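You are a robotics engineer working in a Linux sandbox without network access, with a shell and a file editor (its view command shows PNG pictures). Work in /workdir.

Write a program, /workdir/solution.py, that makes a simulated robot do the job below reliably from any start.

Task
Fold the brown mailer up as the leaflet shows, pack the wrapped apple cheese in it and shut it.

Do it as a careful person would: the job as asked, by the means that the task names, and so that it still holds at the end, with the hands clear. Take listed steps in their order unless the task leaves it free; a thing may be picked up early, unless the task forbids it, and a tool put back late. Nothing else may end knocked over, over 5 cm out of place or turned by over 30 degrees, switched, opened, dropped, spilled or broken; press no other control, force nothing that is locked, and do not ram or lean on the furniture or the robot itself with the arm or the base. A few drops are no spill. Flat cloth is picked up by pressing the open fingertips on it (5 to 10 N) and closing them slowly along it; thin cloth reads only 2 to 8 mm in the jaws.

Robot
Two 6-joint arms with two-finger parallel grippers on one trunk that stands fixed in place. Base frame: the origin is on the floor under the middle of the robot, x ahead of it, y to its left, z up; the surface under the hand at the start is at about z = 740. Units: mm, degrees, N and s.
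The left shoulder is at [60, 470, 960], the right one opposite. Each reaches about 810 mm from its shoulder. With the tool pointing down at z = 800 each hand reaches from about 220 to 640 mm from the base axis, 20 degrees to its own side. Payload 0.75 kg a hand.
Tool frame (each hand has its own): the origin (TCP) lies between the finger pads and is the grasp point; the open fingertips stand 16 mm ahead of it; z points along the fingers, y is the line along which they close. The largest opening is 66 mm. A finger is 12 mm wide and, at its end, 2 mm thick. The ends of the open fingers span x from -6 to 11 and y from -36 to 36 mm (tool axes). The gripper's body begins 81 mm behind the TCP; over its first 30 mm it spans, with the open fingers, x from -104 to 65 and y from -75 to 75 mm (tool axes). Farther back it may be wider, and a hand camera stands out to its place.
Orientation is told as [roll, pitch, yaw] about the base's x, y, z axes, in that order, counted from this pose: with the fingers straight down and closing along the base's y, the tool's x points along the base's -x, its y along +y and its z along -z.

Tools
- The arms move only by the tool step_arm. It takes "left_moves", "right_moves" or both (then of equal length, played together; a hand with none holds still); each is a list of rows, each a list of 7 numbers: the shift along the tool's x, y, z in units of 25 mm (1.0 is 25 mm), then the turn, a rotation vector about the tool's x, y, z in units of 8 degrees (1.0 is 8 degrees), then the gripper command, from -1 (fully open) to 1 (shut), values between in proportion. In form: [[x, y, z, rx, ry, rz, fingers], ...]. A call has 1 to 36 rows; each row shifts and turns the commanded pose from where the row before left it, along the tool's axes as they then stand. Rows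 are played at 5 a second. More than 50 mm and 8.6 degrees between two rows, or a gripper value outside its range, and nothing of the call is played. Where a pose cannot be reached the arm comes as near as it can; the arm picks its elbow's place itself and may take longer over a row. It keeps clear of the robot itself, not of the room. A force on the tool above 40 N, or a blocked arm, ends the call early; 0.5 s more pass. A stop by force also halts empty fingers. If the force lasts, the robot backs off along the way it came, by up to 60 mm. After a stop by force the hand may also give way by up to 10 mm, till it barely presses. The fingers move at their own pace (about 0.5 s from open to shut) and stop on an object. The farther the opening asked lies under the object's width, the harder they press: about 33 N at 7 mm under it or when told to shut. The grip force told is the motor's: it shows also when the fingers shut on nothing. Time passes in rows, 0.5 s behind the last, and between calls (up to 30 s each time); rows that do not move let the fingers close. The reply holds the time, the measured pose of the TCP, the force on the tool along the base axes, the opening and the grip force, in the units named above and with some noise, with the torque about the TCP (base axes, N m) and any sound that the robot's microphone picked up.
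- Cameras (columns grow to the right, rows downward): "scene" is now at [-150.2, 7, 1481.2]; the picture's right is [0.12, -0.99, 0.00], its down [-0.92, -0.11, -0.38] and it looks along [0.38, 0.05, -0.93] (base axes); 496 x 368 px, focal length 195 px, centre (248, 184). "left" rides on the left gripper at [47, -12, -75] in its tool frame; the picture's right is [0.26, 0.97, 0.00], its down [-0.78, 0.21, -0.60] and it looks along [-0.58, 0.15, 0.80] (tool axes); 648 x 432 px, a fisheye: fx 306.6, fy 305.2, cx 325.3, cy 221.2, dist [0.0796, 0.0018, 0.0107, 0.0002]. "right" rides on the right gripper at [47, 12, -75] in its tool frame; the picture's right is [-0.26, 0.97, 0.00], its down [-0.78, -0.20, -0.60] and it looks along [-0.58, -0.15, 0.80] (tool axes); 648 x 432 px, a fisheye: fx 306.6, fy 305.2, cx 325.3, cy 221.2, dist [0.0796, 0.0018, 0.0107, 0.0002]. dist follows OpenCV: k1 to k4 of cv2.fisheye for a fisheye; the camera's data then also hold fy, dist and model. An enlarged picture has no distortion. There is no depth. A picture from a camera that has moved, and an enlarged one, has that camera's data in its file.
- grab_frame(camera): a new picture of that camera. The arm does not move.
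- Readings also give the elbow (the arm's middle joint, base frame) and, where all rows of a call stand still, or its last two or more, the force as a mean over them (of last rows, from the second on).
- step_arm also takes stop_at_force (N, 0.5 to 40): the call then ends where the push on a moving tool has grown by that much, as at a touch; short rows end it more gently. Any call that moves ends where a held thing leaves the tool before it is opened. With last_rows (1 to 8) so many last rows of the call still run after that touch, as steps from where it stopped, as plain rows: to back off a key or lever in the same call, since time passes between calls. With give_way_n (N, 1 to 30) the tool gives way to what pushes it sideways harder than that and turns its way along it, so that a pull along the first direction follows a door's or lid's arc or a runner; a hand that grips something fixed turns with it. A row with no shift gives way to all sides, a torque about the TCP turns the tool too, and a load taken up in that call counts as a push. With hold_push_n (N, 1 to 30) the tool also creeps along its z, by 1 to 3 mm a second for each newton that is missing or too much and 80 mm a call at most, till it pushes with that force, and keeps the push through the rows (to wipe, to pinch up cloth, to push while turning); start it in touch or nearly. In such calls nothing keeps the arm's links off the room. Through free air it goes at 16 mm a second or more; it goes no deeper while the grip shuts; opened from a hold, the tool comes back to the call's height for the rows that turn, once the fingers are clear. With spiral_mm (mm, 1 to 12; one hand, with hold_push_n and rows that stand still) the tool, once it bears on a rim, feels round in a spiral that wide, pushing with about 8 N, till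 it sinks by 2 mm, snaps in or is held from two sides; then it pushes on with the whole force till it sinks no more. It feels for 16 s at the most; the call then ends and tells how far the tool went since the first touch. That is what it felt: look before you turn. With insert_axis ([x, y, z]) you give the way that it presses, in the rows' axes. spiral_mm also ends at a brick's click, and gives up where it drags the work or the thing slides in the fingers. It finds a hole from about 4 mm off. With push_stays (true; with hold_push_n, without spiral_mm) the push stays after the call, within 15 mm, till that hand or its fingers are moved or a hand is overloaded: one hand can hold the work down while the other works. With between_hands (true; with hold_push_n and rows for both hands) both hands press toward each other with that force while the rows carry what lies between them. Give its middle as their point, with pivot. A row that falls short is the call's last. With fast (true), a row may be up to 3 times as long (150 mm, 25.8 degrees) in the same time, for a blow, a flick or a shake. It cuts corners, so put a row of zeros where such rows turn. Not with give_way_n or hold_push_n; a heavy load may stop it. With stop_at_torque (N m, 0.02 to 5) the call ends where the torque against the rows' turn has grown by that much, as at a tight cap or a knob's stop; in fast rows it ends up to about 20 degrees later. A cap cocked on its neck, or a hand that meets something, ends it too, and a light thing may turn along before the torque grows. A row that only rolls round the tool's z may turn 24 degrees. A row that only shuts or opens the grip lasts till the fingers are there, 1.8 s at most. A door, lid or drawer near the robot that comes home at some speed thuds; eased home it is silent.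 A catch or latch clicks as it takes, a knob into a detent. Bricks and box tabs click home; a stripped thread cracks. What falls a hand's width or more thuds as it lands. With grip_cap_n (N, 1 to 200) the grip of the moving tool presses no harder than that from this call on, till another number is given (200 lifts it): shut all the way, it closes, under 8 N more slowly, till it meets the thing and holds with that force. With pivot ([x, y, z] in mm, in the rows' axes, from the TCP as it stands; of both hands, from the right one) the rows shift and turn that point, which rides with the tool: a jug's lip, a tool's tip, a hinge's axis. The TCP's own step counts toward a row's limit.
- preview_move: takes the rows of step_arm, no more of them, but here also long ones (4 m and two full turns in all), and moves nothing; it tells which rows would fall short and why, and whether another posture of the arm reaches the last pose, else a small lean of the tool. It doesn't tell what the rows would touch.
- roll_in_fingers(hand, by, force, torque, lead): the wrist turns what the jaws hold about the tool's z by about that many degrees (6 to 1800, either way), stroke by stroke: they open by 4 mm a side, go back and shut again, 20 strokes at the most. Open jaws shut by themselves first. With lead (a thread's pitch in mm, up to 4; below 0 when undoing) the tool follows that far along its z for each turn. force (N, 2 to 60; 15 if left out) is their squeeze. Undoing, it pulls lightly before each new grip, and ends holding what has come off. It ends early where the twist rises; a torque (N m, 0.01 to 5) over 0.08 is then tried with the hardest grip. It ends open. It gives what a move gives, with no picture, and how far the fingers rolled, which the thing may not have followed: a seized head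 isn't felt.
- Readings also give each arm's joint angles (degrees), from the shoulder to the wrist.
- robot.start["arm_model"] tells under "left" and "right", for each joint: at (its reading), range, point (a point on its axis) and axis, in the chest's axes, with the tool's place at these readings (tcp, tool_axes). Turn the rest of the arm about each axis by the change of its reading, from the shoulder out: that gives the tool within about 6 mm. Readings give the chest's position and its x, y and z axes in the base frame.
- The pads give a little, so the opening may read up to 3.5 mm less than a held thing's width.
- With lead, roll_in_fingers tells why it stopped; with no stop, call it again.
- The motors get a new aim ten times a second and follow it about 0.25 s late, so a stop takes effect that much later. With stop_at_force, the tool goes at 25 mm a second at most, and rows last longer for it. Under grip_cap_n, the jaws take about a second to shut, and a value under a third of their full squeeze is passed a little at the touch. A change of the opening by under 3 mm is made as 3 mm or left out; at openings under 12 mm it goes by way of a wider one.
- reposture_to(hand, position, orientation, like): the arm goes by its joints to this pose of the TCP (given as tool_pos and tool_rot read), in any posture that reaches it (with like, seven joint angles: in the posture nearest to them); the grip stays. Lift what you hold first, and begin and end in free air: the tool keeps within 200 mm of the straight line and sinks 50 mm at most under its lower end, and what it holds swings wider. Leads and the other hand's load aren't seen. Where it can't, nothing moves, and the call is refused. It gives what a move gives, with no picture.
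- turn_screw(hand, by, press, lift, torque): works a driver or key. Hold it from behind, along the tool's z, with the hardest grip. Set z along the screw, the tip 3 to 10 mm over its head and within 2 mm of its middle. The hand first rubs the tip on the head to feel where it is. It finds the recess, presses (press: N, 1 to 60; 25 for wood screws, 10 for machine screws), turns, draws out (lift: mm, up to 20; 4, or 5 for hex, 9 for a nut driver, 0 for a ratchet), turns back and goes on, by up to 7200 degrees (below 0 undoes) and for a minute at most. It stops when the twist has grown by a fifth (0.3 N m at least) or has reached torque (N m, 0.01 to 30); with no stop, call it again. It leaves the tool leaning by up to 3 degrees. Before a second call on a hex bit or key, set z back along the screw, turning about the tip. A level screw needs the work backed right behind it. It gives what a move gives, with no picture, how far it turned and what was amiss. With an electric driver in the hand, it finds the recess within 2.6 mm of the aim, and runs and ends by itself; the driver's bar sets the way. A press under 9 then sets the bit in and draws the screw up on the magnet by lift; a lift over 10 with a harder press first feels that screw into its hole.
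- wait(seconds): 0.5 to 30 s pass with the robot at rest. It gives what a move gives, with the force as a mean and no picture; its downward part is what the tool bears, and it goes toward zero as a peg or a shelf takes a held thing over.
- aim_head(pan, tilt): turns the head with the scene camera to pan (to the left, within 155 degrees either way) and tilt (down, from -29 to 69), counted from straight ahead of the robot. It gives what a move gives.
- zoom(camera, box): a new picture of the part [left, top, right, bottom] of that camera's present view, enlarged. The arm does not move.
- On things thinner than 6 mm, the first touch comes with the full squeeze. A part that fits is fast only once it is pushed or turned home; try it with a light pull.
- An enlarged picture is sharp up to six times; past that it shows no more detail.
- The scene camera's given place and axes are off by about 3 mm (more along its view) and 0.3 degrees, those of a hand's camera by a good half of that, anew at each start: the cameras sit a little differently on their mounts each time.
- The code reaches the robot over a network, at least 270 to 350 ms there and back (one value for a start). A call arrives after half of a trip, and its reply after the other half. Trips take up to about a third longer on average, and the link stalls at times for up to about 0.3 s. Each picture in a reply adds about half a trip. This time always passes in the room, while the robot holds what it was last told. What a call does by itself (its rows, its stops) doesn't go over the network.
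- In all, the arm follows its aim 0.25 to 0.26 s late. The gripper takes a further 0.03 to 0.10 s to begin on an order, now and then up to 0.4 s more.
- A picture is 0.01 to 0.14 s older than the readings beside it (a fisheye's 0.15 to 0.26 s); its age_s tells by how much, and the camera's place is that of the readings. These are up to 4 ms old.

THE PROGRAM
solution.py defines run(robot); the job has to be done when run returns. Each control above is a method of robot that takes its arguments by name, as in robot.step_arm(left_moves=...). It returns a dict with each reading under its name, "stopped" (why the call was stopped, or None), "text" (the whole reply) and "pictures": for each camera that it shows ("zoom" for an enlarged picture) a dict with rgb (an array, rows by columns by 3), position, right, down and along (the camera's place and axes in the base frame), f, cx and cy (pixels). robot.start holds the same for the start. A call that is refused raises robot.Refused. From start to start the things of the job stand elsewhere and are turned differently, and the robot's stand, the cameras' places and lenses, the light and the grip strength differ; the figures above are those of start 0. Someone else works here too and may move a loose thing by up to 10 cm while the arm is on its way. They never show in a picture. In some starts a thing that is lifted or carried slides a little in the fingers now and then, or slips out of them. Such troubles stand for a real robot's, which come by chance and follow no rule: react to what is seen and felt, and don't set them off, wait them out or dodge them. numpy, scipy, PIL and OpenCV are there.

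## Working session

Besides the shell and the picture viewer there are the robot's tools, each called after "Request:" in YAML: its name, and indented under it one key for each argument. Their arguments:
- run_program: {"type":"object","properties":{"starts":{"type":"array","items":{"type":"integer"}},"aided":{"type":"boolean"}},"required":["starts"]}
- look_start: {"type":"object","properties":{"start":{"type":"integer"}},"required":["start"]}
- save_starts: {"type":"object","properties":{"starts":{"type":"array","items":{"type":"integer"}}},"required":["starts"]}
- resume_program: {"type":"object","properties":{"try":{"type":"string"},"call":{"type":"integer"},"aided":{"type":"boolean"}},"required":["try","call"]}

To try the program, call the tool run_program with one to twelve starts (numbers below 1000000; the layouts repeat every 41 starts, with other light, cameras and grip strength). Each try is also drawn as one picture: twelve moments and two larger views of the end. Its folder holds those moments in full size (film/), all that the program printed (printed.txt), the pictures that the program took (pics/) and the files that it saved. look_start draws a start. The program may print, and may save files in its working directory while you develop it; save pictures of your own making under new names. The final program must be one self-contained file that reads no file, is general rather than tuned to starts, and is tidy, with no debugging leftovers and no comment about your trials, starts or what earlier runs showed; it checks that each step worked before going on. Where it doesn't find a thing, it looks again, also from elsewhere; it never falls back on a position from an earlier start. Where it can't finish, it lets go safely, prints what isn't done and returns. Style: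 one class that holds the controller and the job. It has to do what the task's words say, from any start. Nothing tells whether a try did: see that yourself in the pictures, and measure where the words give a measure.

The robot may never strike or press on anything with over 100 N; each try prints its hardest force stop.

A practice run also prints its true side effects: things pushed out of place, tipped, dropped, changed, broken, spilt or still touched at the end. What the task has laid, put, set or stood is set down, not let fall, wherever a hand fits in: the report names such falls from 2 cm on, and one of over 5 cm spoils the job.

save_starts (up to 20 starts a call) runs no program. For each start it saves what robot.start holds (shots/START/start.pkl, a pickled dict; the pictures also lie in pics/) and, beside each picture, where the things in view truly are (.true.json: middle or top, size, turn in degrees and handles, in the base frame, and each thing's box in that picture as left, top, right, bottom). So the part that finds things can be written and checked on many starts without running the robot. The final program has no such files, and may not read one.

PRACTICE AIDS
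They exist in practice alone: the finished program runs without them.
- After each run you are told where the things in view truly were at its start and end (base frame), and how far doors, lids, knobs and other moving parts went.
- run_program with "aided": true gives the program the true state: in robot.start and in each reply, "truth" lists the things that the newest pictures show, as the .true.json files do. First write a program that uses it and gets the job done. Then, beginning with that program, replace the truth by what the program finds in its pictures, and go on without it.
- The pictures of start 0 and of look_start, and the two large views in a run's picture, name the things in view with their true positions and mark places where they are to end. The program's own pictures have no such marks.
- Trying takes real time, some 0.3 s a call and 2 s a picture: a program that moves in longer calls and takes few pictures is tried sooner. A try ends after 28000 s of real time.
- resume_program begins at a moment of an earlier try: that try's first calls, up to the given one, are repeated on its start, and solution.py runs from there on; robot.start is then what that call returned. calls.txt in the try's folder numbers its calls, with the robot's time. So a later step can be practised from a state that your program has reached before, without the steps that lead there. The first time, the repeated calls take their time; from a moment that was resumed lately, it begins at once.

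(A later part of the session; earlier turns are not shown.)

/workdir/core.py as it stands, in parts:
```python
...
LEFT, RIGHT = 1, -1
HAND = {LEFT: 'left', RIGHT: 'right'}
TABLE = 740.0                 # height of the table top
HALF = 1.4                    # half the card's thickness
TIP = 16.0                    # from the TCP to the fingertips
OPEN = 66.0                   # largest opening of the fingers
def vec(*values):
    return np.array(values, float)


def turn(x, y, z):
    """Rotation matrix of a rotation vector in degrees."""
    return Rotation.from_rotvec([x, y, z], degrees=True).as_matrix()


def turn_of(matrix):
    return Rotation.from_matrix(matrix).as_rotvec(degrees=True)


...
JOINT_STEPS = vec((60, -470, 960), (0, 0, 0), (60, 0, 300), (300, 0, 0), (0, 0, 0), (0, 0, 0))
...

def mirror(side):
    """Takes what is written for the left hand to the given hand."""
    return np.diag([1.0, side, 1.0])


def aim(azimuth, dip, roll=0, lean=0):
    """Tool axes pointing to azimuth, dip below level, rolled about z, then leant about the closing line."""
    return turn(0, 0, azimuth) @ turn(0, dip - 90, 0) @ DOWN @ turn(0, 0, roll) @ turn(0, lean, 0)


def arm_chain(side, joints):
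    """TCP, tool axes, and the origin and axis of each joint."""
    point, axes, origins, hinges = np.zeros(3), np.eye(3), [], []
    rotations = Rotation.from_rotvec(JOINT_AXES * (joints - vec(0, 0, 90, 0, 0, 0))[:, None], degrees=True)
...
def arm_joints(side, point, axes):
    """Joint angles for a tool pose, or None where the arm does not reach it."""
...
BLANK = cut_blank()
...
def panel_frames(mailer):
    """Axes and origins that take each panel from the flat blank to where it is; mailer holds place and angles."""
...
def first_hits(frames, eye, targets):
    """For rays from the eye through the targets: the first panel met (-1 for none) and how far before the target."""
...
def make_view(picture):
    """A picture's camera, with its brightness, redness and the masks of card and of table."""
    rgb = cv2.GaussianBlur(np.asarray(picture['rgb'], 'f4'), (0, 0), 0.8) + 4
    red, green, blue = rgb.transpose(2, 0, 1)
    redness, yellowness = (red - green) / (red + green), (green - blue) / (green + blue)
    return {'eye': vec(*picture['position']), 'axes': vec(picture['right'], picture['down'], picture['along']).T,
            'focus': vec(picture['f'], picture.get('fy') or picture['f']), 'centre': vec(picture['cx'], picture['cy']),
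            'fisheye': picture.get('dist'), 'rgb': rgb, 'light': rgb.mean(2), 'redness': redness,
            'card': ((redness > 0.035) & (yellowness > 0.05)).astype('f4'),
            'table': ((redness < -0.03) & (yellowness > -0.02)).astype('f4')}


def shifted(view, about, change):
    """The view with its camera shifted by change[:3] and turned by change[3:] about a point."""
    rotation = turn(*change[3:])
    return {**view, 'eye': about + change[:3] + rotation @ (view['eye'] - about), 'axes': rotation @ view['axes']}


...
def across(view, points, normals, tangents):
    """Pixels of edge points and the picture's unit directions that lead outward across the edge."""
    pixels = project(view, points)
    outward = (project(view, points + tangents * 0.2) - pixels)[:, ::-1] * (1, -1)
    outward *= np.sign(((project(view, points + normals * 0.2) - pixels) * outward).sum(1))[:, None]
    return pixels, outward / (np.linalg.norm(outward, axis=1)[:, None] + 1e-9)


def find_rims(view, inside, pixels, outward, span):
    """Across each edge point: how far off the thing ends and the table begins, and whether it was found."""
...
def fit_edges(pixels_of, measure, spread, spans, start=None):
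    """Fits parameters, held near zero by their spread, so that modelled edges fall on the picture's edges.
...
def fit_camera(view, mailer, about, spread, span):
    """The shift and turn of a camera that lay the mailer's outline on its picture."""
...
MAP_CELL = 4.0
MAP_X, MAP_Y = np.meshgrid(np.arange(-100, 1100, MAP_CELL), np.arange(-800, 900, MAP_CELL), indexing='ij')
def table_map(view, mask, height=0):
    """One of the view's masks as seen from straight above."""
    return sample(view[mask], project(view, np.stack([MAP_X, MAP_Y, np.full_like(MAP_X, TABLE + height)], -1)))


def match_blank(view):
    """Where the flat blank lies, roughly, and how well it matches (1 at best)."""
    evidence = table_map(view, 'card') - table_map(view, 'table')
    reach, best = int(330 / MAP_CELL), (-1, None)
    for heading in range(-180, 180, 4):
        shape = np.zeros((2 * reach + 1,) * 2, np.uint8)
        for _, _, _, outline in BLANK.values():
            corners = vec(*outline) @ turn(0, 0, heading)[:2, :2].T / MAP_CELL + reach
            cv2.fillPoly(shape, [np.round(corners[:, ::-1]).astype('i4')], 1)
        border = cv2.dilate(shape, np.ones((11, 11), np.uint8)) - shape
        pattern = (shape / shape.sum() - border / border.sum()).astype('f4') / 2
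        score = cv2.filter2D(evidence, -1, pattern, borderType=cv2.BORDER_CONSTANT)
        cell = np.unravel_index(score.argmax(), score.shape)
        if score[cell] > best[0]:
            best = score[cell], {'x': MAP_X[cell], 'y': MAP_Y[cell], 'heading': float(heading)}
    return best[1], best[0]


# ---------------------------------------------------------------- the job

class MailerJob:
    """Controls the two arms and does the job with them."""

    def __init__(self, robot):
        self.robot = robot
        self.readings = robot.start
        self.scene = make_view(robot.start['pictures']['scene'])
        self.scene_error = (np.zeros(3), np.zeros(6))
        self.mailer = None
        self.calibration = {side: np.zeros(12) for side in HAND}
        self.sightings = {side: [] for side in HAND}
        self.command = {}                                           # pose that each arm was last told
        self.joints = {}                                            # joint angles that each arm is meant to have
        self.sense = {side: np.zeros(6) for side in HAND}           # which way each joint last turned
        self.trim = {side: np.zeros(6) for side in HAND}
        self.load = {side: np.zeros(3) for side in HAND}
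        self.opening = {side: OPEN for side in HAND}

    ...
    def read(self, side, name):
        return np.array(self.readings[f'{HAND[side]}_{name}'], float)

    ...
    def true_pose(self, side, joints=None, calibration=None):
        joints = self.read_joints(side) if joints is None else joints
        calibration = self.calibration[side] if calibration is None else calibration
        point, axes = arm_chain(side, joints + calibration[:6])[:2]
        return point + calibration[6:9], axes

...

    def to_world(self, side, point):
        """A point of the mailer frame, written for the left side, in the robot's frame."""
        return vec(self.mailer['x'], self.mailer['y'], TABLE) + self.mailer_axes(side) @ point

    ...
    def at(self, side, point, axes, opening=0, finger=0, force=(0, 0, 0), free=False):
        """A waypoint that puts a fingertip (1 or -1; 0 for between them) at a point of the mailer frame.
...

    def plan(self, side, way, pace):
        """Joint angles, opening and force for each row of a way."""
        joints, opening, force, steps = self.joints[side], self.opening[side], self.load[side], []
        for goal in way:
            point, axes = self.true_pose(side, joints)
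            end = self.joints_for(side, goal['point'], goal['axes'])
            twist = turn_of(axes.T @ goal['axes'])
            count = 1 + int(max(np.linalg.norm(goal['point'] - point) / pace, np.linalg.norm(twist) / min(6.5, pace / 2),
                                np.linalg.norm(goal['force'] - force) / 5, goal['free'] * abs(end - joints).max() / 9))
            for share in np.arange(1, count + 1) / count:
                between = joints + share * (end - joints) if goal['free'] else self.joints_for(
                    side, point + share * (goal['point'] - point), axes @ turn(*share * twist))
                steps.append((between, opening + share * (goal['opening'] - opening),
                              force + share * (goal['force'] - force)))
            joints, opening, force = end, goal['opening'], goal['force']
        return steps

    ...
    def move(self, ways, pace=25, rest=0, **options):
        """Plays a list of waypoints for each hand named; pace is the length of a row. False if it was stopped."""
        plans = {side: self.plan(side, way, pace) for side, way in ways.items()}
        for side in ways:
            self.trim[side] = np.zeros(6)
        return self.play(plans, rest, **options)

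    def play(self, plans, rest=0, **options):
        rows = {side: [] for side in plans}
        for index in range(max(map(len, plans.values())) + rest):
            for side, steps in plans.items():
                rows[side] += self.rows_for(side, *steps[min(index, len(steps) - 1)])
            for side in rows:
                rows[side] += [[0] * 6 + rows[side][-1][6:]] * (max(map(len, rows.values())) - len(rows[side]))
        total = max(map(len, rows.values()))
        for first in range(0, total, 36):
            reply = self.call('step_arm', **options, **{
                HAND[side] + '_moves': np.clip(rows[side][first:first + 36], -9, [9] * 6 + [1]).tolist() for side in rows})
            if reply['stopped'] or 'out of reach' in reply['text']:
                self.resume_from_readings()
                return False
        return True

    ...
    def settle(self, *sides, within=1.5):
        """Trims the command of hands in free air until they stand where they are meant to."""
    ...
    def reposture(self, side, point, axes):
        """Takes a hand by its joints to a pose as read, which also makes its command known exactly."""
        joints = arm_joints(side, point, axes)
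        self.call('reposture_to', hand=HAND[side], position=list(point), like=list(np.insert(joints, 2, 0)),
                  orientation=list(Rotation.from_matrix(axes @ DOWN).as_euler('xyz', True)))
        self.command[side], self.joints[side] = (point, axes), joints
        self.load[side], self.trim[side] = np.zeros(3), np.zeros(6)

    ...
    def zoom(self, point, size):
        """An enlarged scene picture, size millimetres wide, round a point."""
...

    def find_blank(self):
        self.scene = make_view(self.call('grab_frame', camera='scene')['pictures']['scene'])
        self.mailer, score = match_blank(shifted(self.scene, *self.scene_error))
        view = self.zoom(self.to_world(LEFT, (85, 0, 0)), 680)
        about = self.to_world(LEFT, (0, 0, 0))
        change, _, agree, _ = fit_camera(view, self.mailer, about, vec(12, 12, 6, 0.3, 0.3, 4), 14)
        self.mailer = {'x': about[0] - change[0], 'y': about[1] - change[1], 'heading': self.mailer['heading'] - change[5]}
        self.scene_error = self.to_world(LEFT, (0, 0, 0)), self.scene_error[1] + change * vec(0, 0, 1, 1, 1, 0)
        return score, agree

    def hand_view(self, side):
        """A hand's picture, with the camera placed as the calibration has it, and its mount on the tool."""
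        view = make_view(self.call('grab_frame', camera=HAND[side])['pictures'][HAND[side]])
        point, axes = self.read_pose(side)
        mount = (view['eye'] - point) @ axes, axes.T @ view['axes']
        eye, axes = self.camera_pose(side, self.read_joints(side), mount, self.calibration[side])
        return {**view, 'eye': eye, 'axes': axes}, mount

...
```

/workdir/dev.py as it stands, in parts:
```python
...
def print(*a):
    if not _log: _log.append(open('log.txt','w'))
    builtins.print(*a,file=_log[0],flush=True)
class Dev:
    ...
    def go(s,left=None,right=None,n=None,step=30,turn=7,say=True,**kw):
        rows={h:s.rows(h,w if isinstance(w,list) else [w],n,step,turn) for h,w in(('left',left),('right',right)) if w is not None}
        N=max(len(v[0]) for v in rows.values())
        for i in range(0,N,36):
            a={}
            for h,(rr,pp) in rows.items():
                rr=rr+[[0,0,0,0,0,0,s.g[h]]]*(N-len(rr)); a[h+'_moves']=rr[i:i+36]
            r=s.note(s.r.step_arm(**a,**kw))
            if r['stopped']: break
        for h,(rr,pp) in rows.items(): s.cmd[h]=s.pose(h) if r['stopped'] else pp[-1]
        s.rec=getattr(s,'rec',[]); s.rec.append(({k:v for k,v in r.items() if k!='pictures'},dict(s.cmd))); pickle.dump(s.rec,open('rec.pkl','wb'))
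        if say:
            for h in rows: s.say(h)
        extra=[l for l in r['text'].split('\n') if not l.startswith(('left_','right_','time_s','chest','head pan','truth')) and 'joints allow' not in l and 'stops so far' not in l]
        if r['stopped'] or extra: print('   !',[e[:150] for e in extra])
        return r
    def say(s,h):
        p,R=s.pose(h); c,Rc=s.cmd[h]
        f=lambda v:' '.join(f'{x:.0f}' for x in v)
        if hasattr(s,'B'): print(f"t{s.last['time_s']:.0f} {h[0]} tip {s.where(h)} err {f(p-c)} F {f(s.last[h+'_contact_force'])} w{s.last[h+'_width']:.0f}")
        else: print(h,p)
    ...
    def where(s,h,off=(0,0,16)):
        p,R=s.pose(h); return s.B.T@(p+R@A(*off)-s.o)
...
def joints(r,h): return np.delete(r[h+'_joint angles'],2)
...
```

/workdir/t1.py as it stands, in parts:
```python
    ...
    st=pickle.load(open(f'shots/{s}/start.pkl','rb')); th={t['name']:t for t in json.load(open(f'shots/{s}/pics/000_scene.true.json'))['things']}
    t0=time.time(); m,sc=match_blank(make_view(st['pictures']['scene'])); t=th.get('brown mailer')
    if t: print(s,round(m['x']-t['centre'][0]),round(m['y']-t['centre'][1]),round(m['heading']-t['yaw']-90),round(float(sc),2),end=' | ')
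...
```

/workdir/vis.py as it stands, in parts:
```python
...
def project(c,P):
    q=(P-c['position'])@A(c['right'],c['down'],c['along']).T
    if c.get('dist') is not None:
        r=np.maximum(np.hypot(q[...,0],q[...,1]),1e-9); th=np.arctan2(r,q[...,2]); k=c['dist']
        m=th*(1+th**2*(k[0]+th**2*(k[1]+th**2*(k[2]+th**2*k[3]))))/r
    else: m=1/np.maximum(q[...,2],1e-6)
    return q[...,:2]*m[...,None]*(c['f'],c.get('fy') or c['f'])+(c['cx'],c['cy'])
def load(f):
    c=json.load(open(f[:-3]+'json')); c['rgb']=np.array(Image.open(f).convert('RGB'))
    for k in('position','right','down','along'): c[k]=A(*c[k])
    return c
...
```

```bash
cd /workdir && ls runs/021_start39/film; python3 - <<'E'
from PIL import Image
import glob
f=sorted(glob.glob('runs/021_start39/film/*'))
im=[Image.open(x).convert('RGB') for x in f]; print([i.size for i in im])
a=Image.open('runs/021_start39/film.png'); print(a.size); a.crop((0,a.height*0.55,a.width,a.height)).save('pics/a.png')
E
```

```text
00_0s.png
01_5s.png
02_16s.png
03_23s.png
04_31s.png
05_36s.png
06_47s.png
07_54s.png
08_60s.png
09_68s.png
10_82s.png
11_82s.png
[(640, 400), (640, 400), (640, 400), (640, 400), (640, 400), (640, 400), (640, 400), (640, 400), (640, 400), (640, 400), (640, 400), (640, 400)]
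(1280, 1000)
```

View /workdir/pics/a.png

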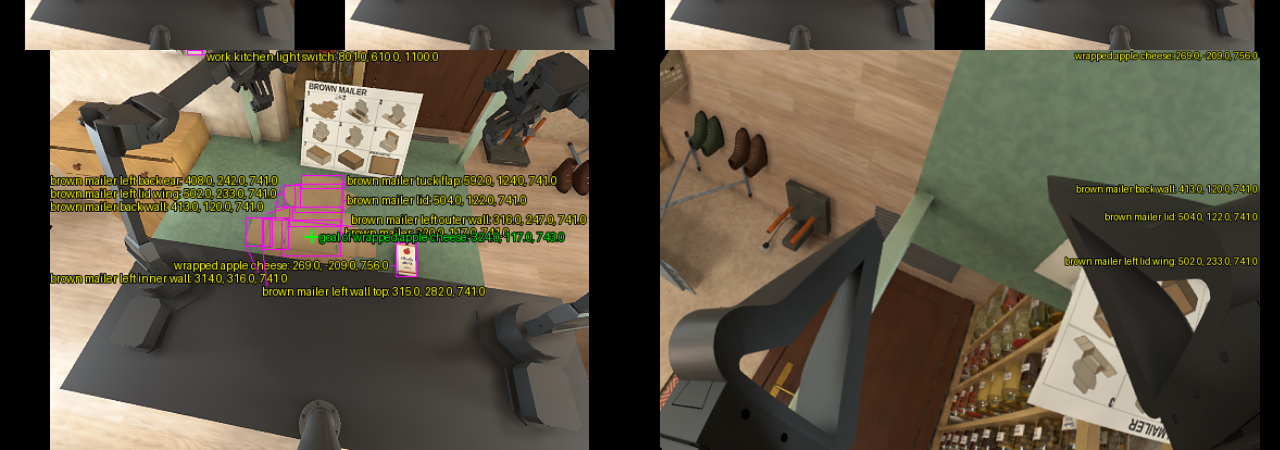

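```bash
cd /workdir && python3 - <<'E'
from vis import *
ims=[]
for f in ('shots/39/pics/000_scene.png','shots/39/pics/000_right.png'):
    c=load(f); im=cv2.resize(c['rgb'],None,fx=1.5,fy=1.5)
    im=(255*(im/255.)**.6).astype('u1')
    for (x,z,col) in ((170,833,(255,0,255)),(185,790,(0,255,255)),(170,810,(255,255,0))):
        P=np.array([[x,y,z] for y in range(-600,601,20)],float)
        for u,v in project(c,P)*1.5+.25:
            if 0<u<2000 and 0<v<2000: cv2.circle(im,(int(u),int(v)),1,col,-1)
    ims.append(im[:552])
Image.fromarray(np.hstack(ims)).save('pics/a.png')
E
```

```text
(no output)
```

View /workdir/pics/a.png

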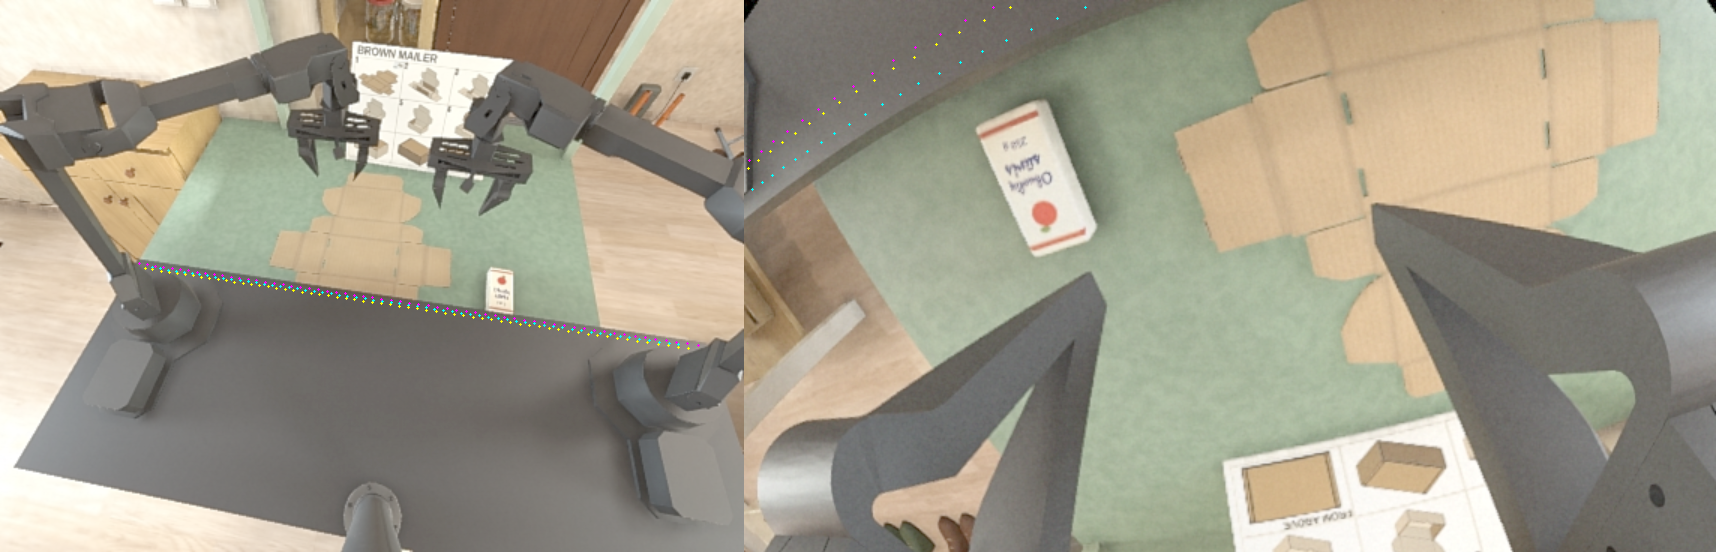

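```bash
cd /workdir
python3 - <<'E'
s=open('core.py').read()
s=s.replace('''def mirror(side):
    """Takes what is written for the left hand to the given hand."""
    return np.diag([1.0, side, 1.0])
''','''def mirror(side):
    """Takes what is written for the left hand to the given hand."""
    return np.diag([1.0, side, 1.0])


def to_world(place, point, side=LEFT):
    """A point in the frame of a thing on the table, written for its left side, in the robot's frame."""
    return vec(place['x'], place['y'], TABLE) + point @ mirror(side) @ turn(0, 0, -place['heading'])


def from_world(place, point, side=LEFT):
    return (point - vec(place['x'], place['y'], TABLE)) @ turn(0, 0, place['heading']) @ mirror(side)
''')
a=s.index("    def to_world(self, side, point):"); b=s.index("    def plan(self")
s=s[:a]+'''    def at(self, side, point, axes, opening=0, finger=0, force=(0, 0, 0), free=False, place=None):
        """A waypoint that puts a fingertip (1 or -1; 0 for between them) at a point of the mailer frame.

        It is written for the left hand; force is what the tip is to exert; free ones are reached by the joints.
        """
        place = place or self.mailer
        frame = turn(0, 0, place['heading']) @ mirror(side)
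        tool = frame @ axes @ mirror(side)
        return {'point': to_world(place, point, side) - tool @ vec(0, side * finger * opening / 2, TIP), 'axes': tool,
                'opening': opening, 'force': frame @ force, 'free': free}

    def fingertip(self, side, finger=0, place=None):
        """Where a fingertip truly is, in the mailer frame as written for the left hand."""
        point, axes = self.true_pose(side)
        tip = point + axes @ vec(0, side * finger * self.read(side, 'width') / 2, TIP)
        return from_world(place or self.mailer, tip, side)

'''+s[b:]
s=s.replace("self.to_world(LEFT, (85, 0, 0))","to_world(self.mailer, (85, 0, 0))").replace("self.to_world(LEFT, (0, 0, 0))","to_world(self.mailer, (0, 0, 0))")
s=s.replace('''            'card': ((redness > 0.035) & (yellowness > 0.05)).astype('f4'),
''','''            'card': ((redness > 0.035) & (yellowness > 0.05)).astype('f4'),
            'wrap': ((redness > -0.03) & (rgb.max(2) > 0.5 * np.percentile(rgb.max(2), 90))).astype('f4'),
''')
a=s.index("def match_blank(view):"); b=s.index("# ---------------------------------------------------------------- the job")
s=s[:a]+'''def match_shape(evidence, outlines, headings):
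    """Where a flat shape with table all round it matches a map best, and how well (1 at best)."""
    reach, best = int((max(np.linalg.norm(outline, axis=1).max() for outline in outlines) + 25) / MAP_CELL), (None, -1)
    for heading in headings:
        shape = np.zeros((2 * reach + 1,) * 2, np.uint8)
        for outline in outlines:
            corners = outline @ turn(0, 0, heading)[:2, :2].T / MAP_CELL + reach
            cv2.fillPoly(shape, [np.round(corners[:, ::-1]).astype('i4')], 1)
        border = cv2.dilate(shape, np.ones((11, 11), np.uint8)) - shape
        pattern = (shape / shape.sum() - border / border.sum()).astype('f4') / 2
        score = cv2.filter2D(evidence, -1, pattern, borderType=cv2.BORDER_CONSTANT)
        cell = np.unravel_index(score.argmax(), score.shape)
        if score[cell] > best[1]:
            best = {'x': MAP_X[cell], 'y': MAP_Y[cell], 'heading': float(heading)}, score[cell]
    return best


def match_blank(view):
    outlines = [vec(*panel[3]) for panel in BLANK.values()]
    return match_shape(table_map(view, 'card') - table_map(view, 'table'), outlines, range(-180, 180, 4))


CHEESE = vec(120, 55, 32)


def match_cheese(view):
    outline = vec((1, 1), (1, -1), (-1, -1), (-1, 1)) * (CHEESE[:2] + 8) / 2
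    evidence = table_map(view, 'wrap', CHEESE[2] / 2) - table_map(view, 'table', CHEESE[2] / 2)
    return match_shape(evidence, [outline], range(-90, 90, 5))


def fit_cheese(view, cheese, span):
    """Lays the outline of the cheese on its picture; also tells how many edge points agree."""
    eye, points, normals, tangents = from_world(cheese, view['eye']) - vec(0, 0, CHEESE[2] / 2), [], [], []
    for along in range(3):
        first, second = np.delete(np.eye(3), along, 0)
        for one, other in ((first, second), (first, -second), (-first, second), (-first, -second)):
            corner = (one + other) * CHEESE / 2
            if ((eye - corner) @ one > 0) != ((eye - corner) @ other > 0):
                for distance in np.arange(6 - CHEESE[along] / 2, CHEESE[along] / 2 - 5, 3):
                    points.append(corner - CHEESE_ROUNDING * (one + other) + np.eye(3)[along] * distance
                                  + vec(0, 0, CHEESE[2] / 2))
                    normals.append(one + other)
                    tangents.append(np.eye(3)[along])

    def placed(change):
        return {name: cheese[name] + step for name, step in zip(('x', 'y', 'heading'), change)}

    def pixels_of(change):
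        return project(view, to_world(placed(change), vec(*points)))

    def measure(change, reach):
        back = turn(0, 0, -placed(change)['heading'])
        pixels, outward = across(view, to_world(placed(change), vec(*points)), normals @ back, tangents @ back)
        offsets, found = find_rims(view, 'wrap', pixels, outward, reach)
        return found, outward[found], offsets[found]

    change, _, agree, _ = fit_edges(pixels_of, measure, vec(15, 15, 8), [span, span, span // 2, 6, 5])
    return placed(change), agree


'''+s[b:]
s=s.replace("CHEESE = vec(120, 55, 32)\n","CHEESE = vec(120, 55, 32)\nCHEESE_ROUNDING = 0.6         # how far its rounded edges lie inside a sharp block's\n")
open('core.py','w').write(s)
E
cat > t2.py <<'E'
from core import *
import pickle,json,glob,vis
from PIL import Image
for s in list(range(46))+[82,83]:
    st=pickle.load(open(f'shots/{s}/start.pkl','rb')); th={t['name']:t for t in json.load(open(f'shots/{s}/pics/000_scene.true.json'))['things']}
    v=make_view(st['pictures']['scene']); m,sc=match_cheese(v); t=th.get('wrapped apple cheese')
    if t: print(s,round(m['x']-t['centre'][0]),round(m['y']-t['centre'][1]),round(m['heading']-t['yaw']-90),round(float(sc),2),end=' | ')
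print(t)
c=vis.load('runs/021_start39/pics/046_right.png'); Image.fromarray(np.hstack([c['rgb'],vis.load('runs/021_start39/pics/050_right.png')['rgb']])).save('pics/a.png')
E
python3 t2.py
```

```text
0 8 -4 0 0.83 | 1 0 4 0 0.87 | 2 4 4 -4 0.72 | 3 9 -5 -1 0.87 | 4 5 4 -2 0.88 | 5 12 -6 0 0.85 | 6 6 -2 0 0.89 | 7 -10 3 -6 0.66 | 8 4 -4 0 0.89 | 9 8 6 -5 0.74 | 10 -3 -2 3 0.81 | 11 9 -1 2 0.77 | 12 12 -5 1 0.71 | 13 6 0 0 0.88 | 14 6 2 -3 0.84 | 15 3 1 4 0.84 | 16 14 -2 0 0.9 | 17 6 -2 1 0.87 | 18 15 1 1 0.79 | 19 9 0 -1 0.87 | 20 8 -3 3 0.79 | 21 75 547 -30 0.61 | 22 11 1 3 0.87 | 23 18 -5 -3 0.71 | 24 0 -6 5 0.67 | 25 13 -2 -1 0.85 | 26 4 -1 0 0.82 | 27 8 -2 0 0.91 | 28 1 3 0 0.86 | 29 8 -4 -4 0.87 | 30 8 -2 5 0.85 | 31 8 2 0 0.9 | 32 15 -2 1 0.82 | 33 6 2 0 0.83 | 34 4 5 1 0.84 | 35 4 0 1 0.87 | 36 17 -7 -4 0.79 | 37 6 0 -1 0.88 | 38 15 5 2 0.87 | 39 14 -6 2 0.79 | 40 14 2 -1 0.83 | 41 0 -4 10 0.61 | 42 12 0 0 0.87 | 43 0 -4 -4 0.74 | 44 13 -5 -1 0.87 | 45 1 8 3 0.87 | 82 4 0 0 0.88 | 83 0 4 0 0.89 | {'name': 'wrapped apple cheese', 'centre': [320.0, -120.0, 756.0], 'size': [55.0, 120.0, 32.0], 'yaw': -90.0, 'tilt': 0, 'foot_top_z': [740.0, 772.0], 'box': [315, 185, 337, 222]}
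```

```bash
cd /workdir && python3 - <<'E'
s=open('core.py').read()
s=s.replace('''def match_cheese(view):
    outline = vec((1, 1), (1, -1), (-1, -1), (-1, 1)) * (CHEESE[:2] + 8) / 2
    evidence = table_map(view, 'wrap', CHEESE[2] / 2) - table_map(view, 'table', CHEESE[2] / 2)
    return match_shape(evidence, [outline], range(-90, 90, 5))
''','''def match_cheese(view, mailer):
    outline = vec((1, 1), (1, -1), (-1, -1), (-1, 1)) * (CHEESE[:2] + 8) / 2
    evidence = table_map(view, 'wrap', CHEESE[2] / 2) - table_map(view, 'table', CHEESE[2] / 2)
    cells = np.stack([MAP_X.ravel(), MAP_Y.ravel(), np.full(MAP_X.size, TABLE + CHEESE[2] / 2)], 1)
    evidence[first_hits(panel_frames(mailer), view['eye'], cells)[0].reshape(MAP_X.shape) >= 0] = -0.5
    return match_shape(evidence, [outline], range(-90, 90, 5))
''')
a=s.index("    def find_blank(self):"); b=s.index("    def hand_view(self")
s=s[:a]+'''    def survey(self):
        """A new picture of the whole table."""
        self.scene = make_view(self.call('grab_frame', camera='scene')['pictures']['scene'])
        return shifted(self.scene, *self.scene_error)

    def find_blank(self, level=False):
        """Finds the flat blank; with level, it also serves to set the scene camera's height and tilt right."""
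        self.mailer, score = match_blank(self.survey())
        view = self.zoom(to_world(self.mailer, (85, 0, 0)), 680)
        about = to_world(self.mailer, (0, 0, 0))
        spread = vec(12, 12, 6, 0.3, 0.3, 4) if level else vec(12, 12, 0.01, 0.001, 0.001, 4)
        change, _, agree, _ = fit_camera(view, self.mailer, about, spread, 14)
        self.mailer = {'x': about[0] - change[0], 'y': about[1] - change[1], 'heading': self.mailer['heading'] - change[5]}
        if level:
            self.scene_error = to_world(self.mailer, (0, 0, 0)), change * vec(0, 0, 1, 1, 1, 0)
        return score > 0.35 and agree > 80

    def find_cheese(self):
        rough, score = match_cheese(self.survey(), self.mailer)
        self.cheese, agree = fit_cheese(self.zoom(to_world(rough, (0, 0, 16)), 380), rough, 24)
        return score > 0.5 and agree > 40

'''+s[b:]
s=s.replace("        self.mailer = None\n","        self.mailer = self.cheese = None\n")
s+='''
    # ------------------------------------------------------------ common moves

    def reaches(self, side, *way):
        return all(arm_joints(side, goal['point'] - self.calibration[side][6:9], goal['axes']) is not None for goal in way)

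    def rest_way(self, side):
        return [self.at(side, (280, 470, 200), aim(0, 90), OPEN, free=True, place=ROBOT)]

    def press(self, points, axes, force, opening=0, finger=0):
        """Sets fingertips down, each hand on its point, and presses there with the given force."""
        self.move({side: [self.at(side, point + vec(0, 0, 4), axes, opening, finger),
                          self.at(side, point, axes, opening, finger, (0, 0, -force))]
                   for side, point in points.items()}, pace=12)
        for _ in range(4):
            found = {side: self.fingertip(side, finger) for side in points}
            if all(abs(found[side][2] - points[side][2]) < 1.2 for side in points):
                break
            points = found
            self.move({side: [self.at(side, point, axes, opening, finger, (0, 0, -force))]
                       for side, point in points.items()})
        return found

    def lift(self, *sides, height=40):
        """Takes hands straight up."""
        poses = {side: self.true_pose(side) for side in sides}
        self.move({side: [{'point': point + vec(0, 0, rise), 'axes': axes, 'opening': self.opening[side],
                           'force': np.zeros(3), 'free': False} for rise in (2, height)]
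                   for side, (point, axes) in poses.items()})

    # ------------------------------------------------------------ making room

    def get_ready(self):
        """Takes both hands out of the view and finds the blank, the cheese and the places to work at."""
        for side in HAND:
            goal = self.rest_way(side)[0]
            self.reposture(side, goal['point'], goal['axes'])
        self.call('aim_head', pan=5, tilt=60)
        if not self.find_blank(level=True):
            raise RuntimeError('the blank was not found')
        if not self.find_cheese():
            raise RuntimeError('the cheese was not found')
        self.choose_places()

    def choose_places(self):
        """Where on the free table the blank is to lie, and where the cheese is to wait."""
        view = shifted(self.scene, *self.scene_error)
        cells = np.stack([MAP_X, MAP_Y, np.full_like(MAP_X, TABLE)], -1)
        free = table_map(view, 'table') > 0.5
        free |= first_hits(panel_frames(self.mailer), view['eye'], cells.reshape(-1, 3))[0].reshape(free.shape) >= 0
        free |= (abs(from_world(self.cheese, cells)[..., :2] - (12, 0)) < (88, 50)).all(-1)
        free = cv2.morphologyEx(free.astype(np.uint8), cv2.MORPH_CLOSE, np.ones((5, 5), np.uint8))
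        lane = (MAP_Y > -90) & (MAP_Y < self.mailer['y'] + 90)
        far = np.min(MAP_X[lane & (MAP_X > 520) & (free == 0)], initial=MAP_X.max())
        self.bench = {'x': float(np.clip(far - 325, 290, WORK_X)), 'y': 0.0, 'heading': 0.0}
        room = cv2.erode(free, np.ones((int(160 / MAP_CELL), int(110 / MAP_CELL)), np.uint8)) > 0
        room &= (MAP_Y < -215) & (MAP_X < 610) & ((MAP_X > 570) | (MAP_Y < -420))
        if not room.any():
            raise RuntimeError('there is no room for the cheese')
        cell = np.unravel_index(np.where(room, np.hypot(MAP_X - 590, MAP_Y + 330), np.inf).argmin(), room.shape)
        self.waiting = {'x': MAP_X[cell], 'y': MAP_Y[cell], 'heading': 0.0}

    def sight_from_afar(self, side):
        """A first calibration of a hand, from wherever it can see the blank."""
        shoulder = JOINT_STEPS[0, :2] * (1, -side)
        way = vec(self.mailer['x'] + 40, self.mailer['y']) - shoulder
        place = {**self.mailer, 'heading': np.degrees(np.arctan2(way[1], way[0]))}
        for distance in range(60, 400, 30):
            goal = self.at(side, (-distance, 0, 150), aim(0, 80), OPEN, free=True, place=place)
            if self.reaches(side, goal):
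                self.move({side: [goal]}, pace=45)
                if self.find_blank() and self.sight(side):
                    return
        raise RuntimeError(f'the {HAND[side]} hand does not see the blank')

    def grasp_cheese(self):
        """Looks at the cheese from just above it until it lies as expected, then takes it by its long sides."""
        for _ in range(5):
            place = self.cheese
            self.move({RIGHT: [self.at(RIGHT, (0, 0, 110), CHEESE_GRIP, OPEN, free=True, place=place),
                               self.at(RIGHT, (0, 0, 55), CHEESE_GRIP, OPEN, place=place)]}, pace=35)
            self.settle(RIGHT)
            view = self.hand_view(RIGHT)[0]
            seen, agree = fit_cheese(view, place, 40)
            if agree < 30:
                self.lift(RIGHT, height=100)
                self.move({RIGHT: self.rest_way(RIGHT)}, pace=45)
                self.find_cheese()
                continue
            self.cheese = seen
            if np.hypot(seen['x'] - place['x'], seen['y'] - place['y']) > 20:
                continue
            self.move({RIGHT: [self.at(RIGHT, (0, 0, 42), CHEESE_GRIP, OPEN, place=seen)]})
            self.settle(RIGHT, within=1.2)
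            self.move({RIGHT: [self.at(RIGHT, (0, 0, CHEESE_HOLD), CHEESE_GRIP, OPEN, place=seen)]}, pace=10)
            self.squeeze(RIGHT, 0, GENTLE)
            if self.holds_cheese():
                return
            self.squeeze(RIGHT, OPEN)
            self.lift(RIGHT, height=70)
        raise RuntimeError('the cheese could not be taken')

    def squeeze(self, side, opening, cap=200):
        self.opening[side] = opening
        self.play({side: [(self.joints[side], opening, self.load[side])]}, rest=3, grip_cap_n=cap)

    def holds_cheese(self):
        return abs(self.read(RIGHT, 'width') - CHEESE[1]) < 7

    def clear_cheese(self):
        """Moves the cheese, close over the table, to where it is out of the way of the folding."""
        self.sight_from_afar(RIGHT)
        for _ in range(4):
            self.grasp_cheese()
            start = self.cheese
            corner = {**start, 'y': min(start['y'], self.waiting['y']), 'heading': 0}
            self.move({RIGHT: [self.at(RIGHT, (0, 0, CHEESE_HOLD + height), CHEESE_GRIP, force=(0, 0, 2.5), place=place)
                               for place, height in ((start, 10), (corner, 10), (self.waiting, 10))]}, pace=20)
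            self.move({RIGHT: [self.at(RIGHT, (0, 0, CHEESE_HOLD - 1), CHEESE_GRIP, place=self.waiting)]}, pace=5)
            self.squeeze(RIGHT, OPEN)
            self.lift(RIGHT, height=70)
            self.move({RIGHT: self.rest_way(RIGHT)}, pace=45)
            if self.find_cheese() and np.hypot(*(self.cheese[key] - self.waiting[key] for key in 'xy')) < 30:
                return
        raise RuntimeError('the cheese could not be moved aside')

    def slide(self, points, stations):
        """Presses fingertips on the mailer and draws it over the table by way of these places."""
        axes = turn(0, 0, -self.mailer['heading']) @ aim(-40, 80, -40)
        self.move({side: [self.at(side, point + vec(0, 0, 25), axes)] for side, point in points.items()})
        points = self.press(points, axes, 12)
        ways, last = {side: [] for side in points}, self.mailer
        for place in stations:
            for side, point in points.items():
                way = (to_world(place, point, side) - to_world(last, point, side)) @ turn(0, 0, place['heading']) @ mirror(side)
                force = 4 * way / max(np.linalg.norm(way), 8) + vec(0, 0, -12)
                ways[side].append(self.at(side, point, axes, force=force, place=place))
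            last = place
        self.move(ways, pace=15)
        self.lift(*points)

    def place_blank(self):
        """Draws the blank to the middle with the left hand and squares it up with both."""
        for _ in range(6):
            self.find_blank()
            off = np.hypot(self.mailer['x'] - self.bench['x'], self.mailer['y'] - self.bench['y'])
            if off < 15 and abs(self.mailer['heading']) < 3:
                return
            if off > 90:
                points = {LEFT: vec(np.clip(370 - self.mailer['x'], -30, 110), 60, 2 * HALF)}
            else:
                points = {side: vec(0, 135, 2 * HALF) for side in HAND}
            axes = turn(0, 0, -self.mailer['heading']) @ aim(-40, 80, -40)
            self.move({side: [self.at(side, point + vec(0, 0, 110), axes, OPEN, free=True)]
                       for side, point in points.items()}, pace=45)
            before = self.mailer
            self.find_blank()
            if np.hypot(*(self.mailer[key] - before[key] for key in 'xy')) > 10 or not all([self.sight(side) for side in points]):
                continue
            heading = 0 if len(points) == 2 else self.mailer['heading']
            nearer = {**self.mailer, 'x': min(self.mailer['x'], self.bench['x'])}
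            self.slide(points, [nearer, {**self.bench, 'heading': heading}])
            self.lift(*points, height=70)
        raise RuntimeError('the blank could not be laid in the middle')

    def calibrate(self):
        """Shows the blank to both hands in the postures that they will work in."""
        for point, axes in (((0, 140, 100), aim(-90, 85, -90)), ((0, 150, 70), aim(-90, 60, -90)),
                            ((0, 230, 60), aim(-90, 40, -90)), ((120, 170, 80), aim(-75, 45, -100)),
                            ((-10, 150, 110), aim(-20, 75, 10))):
            self.move({side: [self.at(side, point, axes, OPEN, free=True)] for side in HAND}, pace=40)
            self.find_blank()
            for side in HAND:
                self.sight(side)
        if min(map(len, self.sightings.values())) < 4:
            raise RuntimeError('the hands could not be calibrated')
'''
s=s.replace('''class MailerJob:''','''ROBOT = {'x': 0.0, 'y': 0.0, 'heading': 0.0}
WORK_X = 410.0                # how far ahead the base lies while the mailer is folded
CHEESE_GRIP = aim(0, 80)
CHEESE_HOLD = 7.0             # height of the fingertips on the cheese
GENTLE = 6.0                  # squeeze that leaves no dent


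class MailerJob:''')
open('core.py','w').write(s)
E
cat > harness.py <<'E'
import sys,pickle,glob,builtins,traceback,time
import numpy as np, core
from core import *
np.set_printoptions(precision=1,suppress=True,linewidth=200)
_f=[]
def log(*a):
    if not _f: _f.append(open('log.txt','w'))
    builtins.print(*[f'{x:.1f}' if isinstance(x,(float,np.floating)) else {k:round(float(v),1) for k,v in x.items()} if isinstance(x,dict) else x for x in a],file=_f[0],flush=True)
core.print=log
class Dev(MailerJob):
    def __init__(s,robot,run=None):
        s.n=0; s.truth={}; s.rec=[]
        if run is None: super().__init__(robot)
        else:
            snaps=[pickle.load(open(f,'rb')) for f in glob.glob(f'/workdir/runs/{run}/snap*.pkl')]
            sn=min(snaps,key=lambda x:abs(x['readings']['time_s']-robot.start.get('time_s',x['readings']['time_s'])))
            s.__dict__.update(sn); s.robot=robot; s.rec=[]; log('resumed at call',s.n,s.readings['time_s'],robot.start.get('time_s'))
        s.note(robot.start)
    def note(s,r):
        for t in r.get('truth') or []: s.truth[t['name'].replace('brown mailer','').strip() or 'base']=t
    def call(s,tool,**a):
        s.n+=1; r=super().call(tool,**a); s.note(r)
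        if tool in('step_arm','reposture_to'):
            extra=[l[:170] for l in r['text'].split('\n') if l.strip() and not l.startswith(('left_','right_','time_s','chest','head pan','truth')) and 'joints allow' not in l and 'stops so far' not in l]
            if r['stopped'] or extra: log('   !',s.n,r['stopped'],extra)
        return r
    def snap(s,name):
        s.call('wait',seconds=0.5)
        d={k:v for k,v in s.__dict__.items() if k not in('robot','rec')}; d['readings']={k:v for k,v in s.readings.items() if k!='pictures'}
        pickle.dump(d,open(f'snap{s.n}.pkl','wb')); log(f'== {name}: call {s.n} t {s.readings["time_s"]}',s.mailer or {})
    def sight(s,side):
        b=s.true_pose(side); ok=super().sight(side); a=s.true_pose(side)
        log('sight',HAND[side],ok,a[0]-b[0],turn_of(a[1]@b[1].T),s.calibration[side]); return ok
    def say(s,side,finger=0,*more):
        m=s.true_pose(side,s.joints[side])[0]
        log(s.n,HAND[side][0],'tip',s.fingertip(side,finger),'err',s.true_pose(side)[0]-m,'F',s.read(side,'contact_force'),'w',s.read(side,'width'),*more)
    def shot(s,P=(20,0,40),size=420):
        v=s.zoom(to_world(s.mailer,vec(*P)),size); s.angles(); return v
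    def angles(s):
        b=s.truth.get('base')
        if b: log('   ang',s.n,{k.replace(' wall','').replace('left ','L').replace('right ','R'):round(t['now']) for k,t in s.truth.items() if 'now' in t and abs(t['now'])>1.5 and 'switch' not in k}.__repr__().replace("'",''),b['centre'],b['yaw']+90,b['tilt'])
    def stages(s,*names):
        for n in names:
            getattr(s,n)(); s.snap(n)
def guard(f):
    def run(robot):
        try: f(robot)
        except Exception: log(traceback.format_exc()[-900:])
    return run
E
cat > solution.py <<'E'
import sys; sys.path.insert(0,'/workdir')
from harness import *
@guard
def run(robot):
    d=Dev(robot)
    d.stages('get_ready'); log(d.cheese,d.bench,d.waiting,d.scene_error,d.truth['wrapped apple cheese']); d.angles()
    d.stages('clear_cheese'); log(d.cheese,d.truth['wrapped apple cheese']['centre'])
    d.stages('place_blank','calibrate'); d.shot(size=700)
E
cat > l.sh <<'E'
# usage: sh l.sh [cols] : logs of the latest run batch
n=$(ls -d runs/*/ | tail -1 | cut -c6-8)
for r in runs/${n}_*; do echo "#### $r"; cut -c1-${1:-200} $r/log.txt; done
E
```

```text
(no output)
```

Request:
run_program:
  starts: [39,2]
  aided: true

```text
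start 39: the program ran to its end; ended at 10 s after 8 calls; force stops 0; side effects: none; picture: runs/022_start39/film.png
truly, at the start (base frame, mm): brown mailer middle [320.0, 117.0, 741.0], turned -89.0 degrees; wrapped apple cheese middle [266.0, -230.0, 756.0], turned -92.0 degrees; brown mailer inside top [324.0, 117.0, 743.0], turned -89.0 degrees; brown mailer left outer wall middle [316.0, 247.0, 741.0], turned to 0.0 degrees (shut 90.0, open 0.0); brown mailer right inner wall middle [325.0, -82.0, 741.0], turned to 0.0 degrees (shut 90.0, open 0.0); brown mailer back wall middle [413.0, 120.0, 741.0], turned to -0.0 degrees (shut 90.0, open 0.0); brown mailer right wall top middle [324.0, -47.0, 741.0], turned to 0.0 degrees (shut 90.0, open 0.0); brown mailer front wall middle [227.0, 115.0, 741.0], turned to 0.0 degrees (shut 90.0, open 0.0); brown mailer right front ear middle [231.0, -7.0, 741.0], turned to -0.0 degrees (shut 90.0, open 0.0); brown mailer right outer wall middle [323.0, -13.0, 741.0], turned to 0.0 degrees (shut 90.0, open 0.0); brown mailer left back ear middle [408.0, 242.0, 741.0], turned to 0.0 degrees (shut 90.0, open 0.0); brown mailer left wall top middle [315.0, 282.0, 741.0], turned to 0.0 degrees (shut 90.0, open 0.0); brown mailer left front ear middle [225.0, 237.0, 741.0], turned to -0.0 degrees (shut 90.0, open 0.0); brown mailer left inner wall middle [314.0, 316.0, 741.0], turned to 0.0 degrees (shut 90.0, open 0.0); brown mailer right back ear middle [414.0, -3.0, 741.0], turned to 0.0 degrees (shut 90.0, open 0.0); brown mailer lid middle [504.0, 122.0, 741.0], turned to 0.0 degrees (shut 90.0, open 0.0)
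truly, at the end (base frame, mm): brown mailer middle [320.0, 117.0, 741.0], turned -89.0 degrees; wrapped apple cheese middle [266.0, -230.0, 756.0], turned -92.0 degrees; brown mailer inside top [324.0, 117.0, 743.0], turned -89.0 degrees; brown mailer left inner wall middle [314.0, 316.0, 741.0], turned to 0.0 degrees (shut 90.0, open 0.0); brown mailer left wall top middle [315.0, 282.0, 741.0], turned to 0.0 degrees (shut 90.0, open 0.0); brown mailer left outer wall middle [316.0, 247.0, 741.0], turned to 0.0 degrees (shut 90.0, open 0.0); brown mailer left front ear middle [225.0, 237.0, 741.0], turned to -0.0 degrees (shut 90.0, open 0.0); brown mailer left back ear middle [408.0, 242.0, 741.0], turned to 0.0 degrees (shut 90.0, open 0.0); brown mailer left lid wing middle [502.0, 233.0, 741.0], turned to 0.0 degrees (shut 90.0, open 0.0); brown mailer front wall middle [227.0, 115.0, 741.0], turned to 0.0 degrees (shut 90.0, open 0.0); brown mailer back wall middle [413.0, 120.0, 741.0], turned to -0.0 degrees (shut 90.0, open 0.0); brown mailer right inner wall middle [325.0, -82.0, 741.0], turned to 0.0 degrees (shut 90.0, open 0.0)
truly, parts that move: brown mailer left outer wall turns from 90 (shut) to 0 (open) degrees: 0 at the start, 0 to 0 on the way, 0 at the end; brown mailer right inner wall turns from 90 (shut) to 0 (open) degrees: 0 at the start, 0 to 0 on the way, 0 at the end; brown mailer back wall turns from 90 (shut) to 0 (open) degrees: -0 at the start, -0 to -0 on the way, -0 at the end; brown mailer right wall top turns from 90 (shut) to 0 (open) degrees: 0 at the start, 0 to 0 on the way, 0 at the end; brown mailer front wall turns from 90 (shut) to 0 (open) degrees: 0 at the start, 0 to 0 on the way, 0 at the end; brown mailer right front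 ear turns from 90 (shut) to 0 (open) degrees: -0 at the start, -0 to -0 on the way, -0 at the end; brown mailer right outer wall turns from 90 (shut) to 0 (open) degrees: 0 at the start, 0 to 0 on the way, 0 at the end; brown mailer left back ear turns from 90 (shut) to 0 (open) degrees: 0 at the start, 0 to 0 on the way, 0 at the end

start 2: the program ran to its end; ended at 11 s after 8 calls; force stops 0; side effects: none; picture: runs/022_start2/film.png
truly, at the start (base frame, mm): brown mailer middle [438.0, 291.0, 741.0], turned -80.0 degrees; wrapped apple cheese middle [460.0, -80.0, 756.0], turned -86.0 degrees; brown mailer inside top [442.0, 291.0, 743.0], turned -80.0 degrees; brown mailer right front ear middle [368.0, 155.0, 741.0], turned to -0.0 degrees (shut 90.0, open 0.0); brown mailer right inner wall middle [472.0, 95.0, 741.0], turned to 0.0 degrees (shut 90.0, open 0.0); brown mailer right wall top middle [466.0, 128.0, 741.0], turned to 0.0 degrees (shut 90.0, open 0.0); brown mailer right outer wall middle [460.0, 163.0, 741.0], turned to 0.0 degrees (shut 90.0, open 0.0); brown mailer front wall middle [346.0, 275.0, 741.0], turned to 0.0 degrees (shut 90.0, open 0.0); brown mailer left front ear middle [327.0, 396.0, 741.0], turned to -0.0 degrees (shut 90.0, open 0.0); brown mailer left outer wall middle [416.0, 419.0, 741.0], turned to 0.0 degrees (shut 90.0, open 0.0); brown mailer left wall top middle [410.0, 453.0, 741.0], turned to 0.0 degrees (shut 90.0, open 0.0); brown mailer left inner wall middle [404.0, 487.0, 741.0], turned to 0.0 degrees (shut 90.0, open 0.0); brown mailer left back ear middle [507.0, 427.0, 741.0], turned to 0.0 degrees (shut 90.0, open 0.0); brown mailer back wall middle [529.0, 307.0, 741.0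], turned to -0.0 degrees (shut 90.0, open 0.0); brown mailer right back ear middle [549.0, 186.0, 741.0], turned to 0.0 degrees (shut 90.0, open 0.0); brown mailer left lid wing middle [602.0, 431.0, 741.0], turned to 0.0 degrees (shut 90.0, open 0.0)
truly, at the end (base frame, mm): brown mailer middle [438.0, 291.0, 741.0], turned -80.0 degrees; wrapped apple cheese middle [460.0, -80.0, 756.0], turned -86.0 degrees; brown mailer inside top [442.0, 291.0, 743.0], turned -80.0 degrees; brown mailer left front ear middle [327.0, 396.0, 741.0], turned to -0.0 degrees (shut 90.0, open 0.0); brown mailer left inner wall middle [404.0, 487.0, 741.0], turned to 0.0 degrees (shut 90.0, open 0.0); brown mailer left wall top middle [410.0, 453.0, 741.0], turned to 0.0 degrees (shut 90.0, open 0.0); brown mailer left outer wall middle [416.0, 419.0, 741.0], turned to 0.0 degrees (shut 90.0, open 0.0); brown mailer front wall middle [346.0, 275.0, 741.0], turned to 0.0 degrees (shut 90.0, open 0.0); brown mailer left back ear middle [507.0, 427.0, 741.0], turned to 0.0 degrees (shut 90.0, open 0.0); brown mailer back wall middle [529.0, 307.0, 741.0], turned to -0.0 degrees (shut 90.0, open 0.0); brown mailer left lid wing middle [602.0, 431.0, 741.0], turned to 0.0 degrees (shut 90.0, open 0.0); brown mailer right front ear middle [368.0, 155.0, 741.0], turned to -0.0 degrees (shut 90.0, open 0.0); brown mailer right outer wall middle [460.0, 163.0, 741.0], turned to 0.0 degrees (shut 90.0, open 0.0); brown mailer lid middle [619.0, 322.0, 741.0], turned to 0.0 degrees (shut 90.0, open 0.0); brown mailer right wall top middle [466.0, 128.0, 741.0], turned to 0.0 degrees (shut 90.0, open 0.0); brown mailer right back ear middle [549.0, 186.0, 741.0], turned to 0.0 degrees (shut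 90.0, open 0.0)
truly, parts that move: brown mailer right front ear turns from 90 (shut) to 0 (open) degrees: -0 at the start, -0 to -0 on the way, -0 at the end; brown mailer right inner wall turns from 90 (shut) to 0 (open) degrees: 0 at the start, 0 to 0 on the way, 0 at the end; brown mailer right wall top turns from 90 (shut) to 0 (open) degrees: 0 at the start, 0 to 0 on the way, 0 at the end; brown mailer right outer wall turns from 90 (shut) to 0 (open) degrees: 0 at the start, 0 to 0 on the way, 0 at the end; brown mailer front wall turns from 90 (shut) to 0 (open) degrees: 0 at the start, 0 to 0 on the way, 0 at the end; brown mailer left front ear turns from 90 (shut) to 0 (open) degrees: -0 at the start, -0 to -0 on the way, -0 at the end; brown mailer left outer wall turns from 90 (shut) to 0 (open) degrees: 0 at the start, 0 to 0 on the way, 0 at the end; brown mailer left wall top turns from 90 (shut) to 0 (open) degrees: 0 at the start, 0 to 0 on the way, 0 at the end
```

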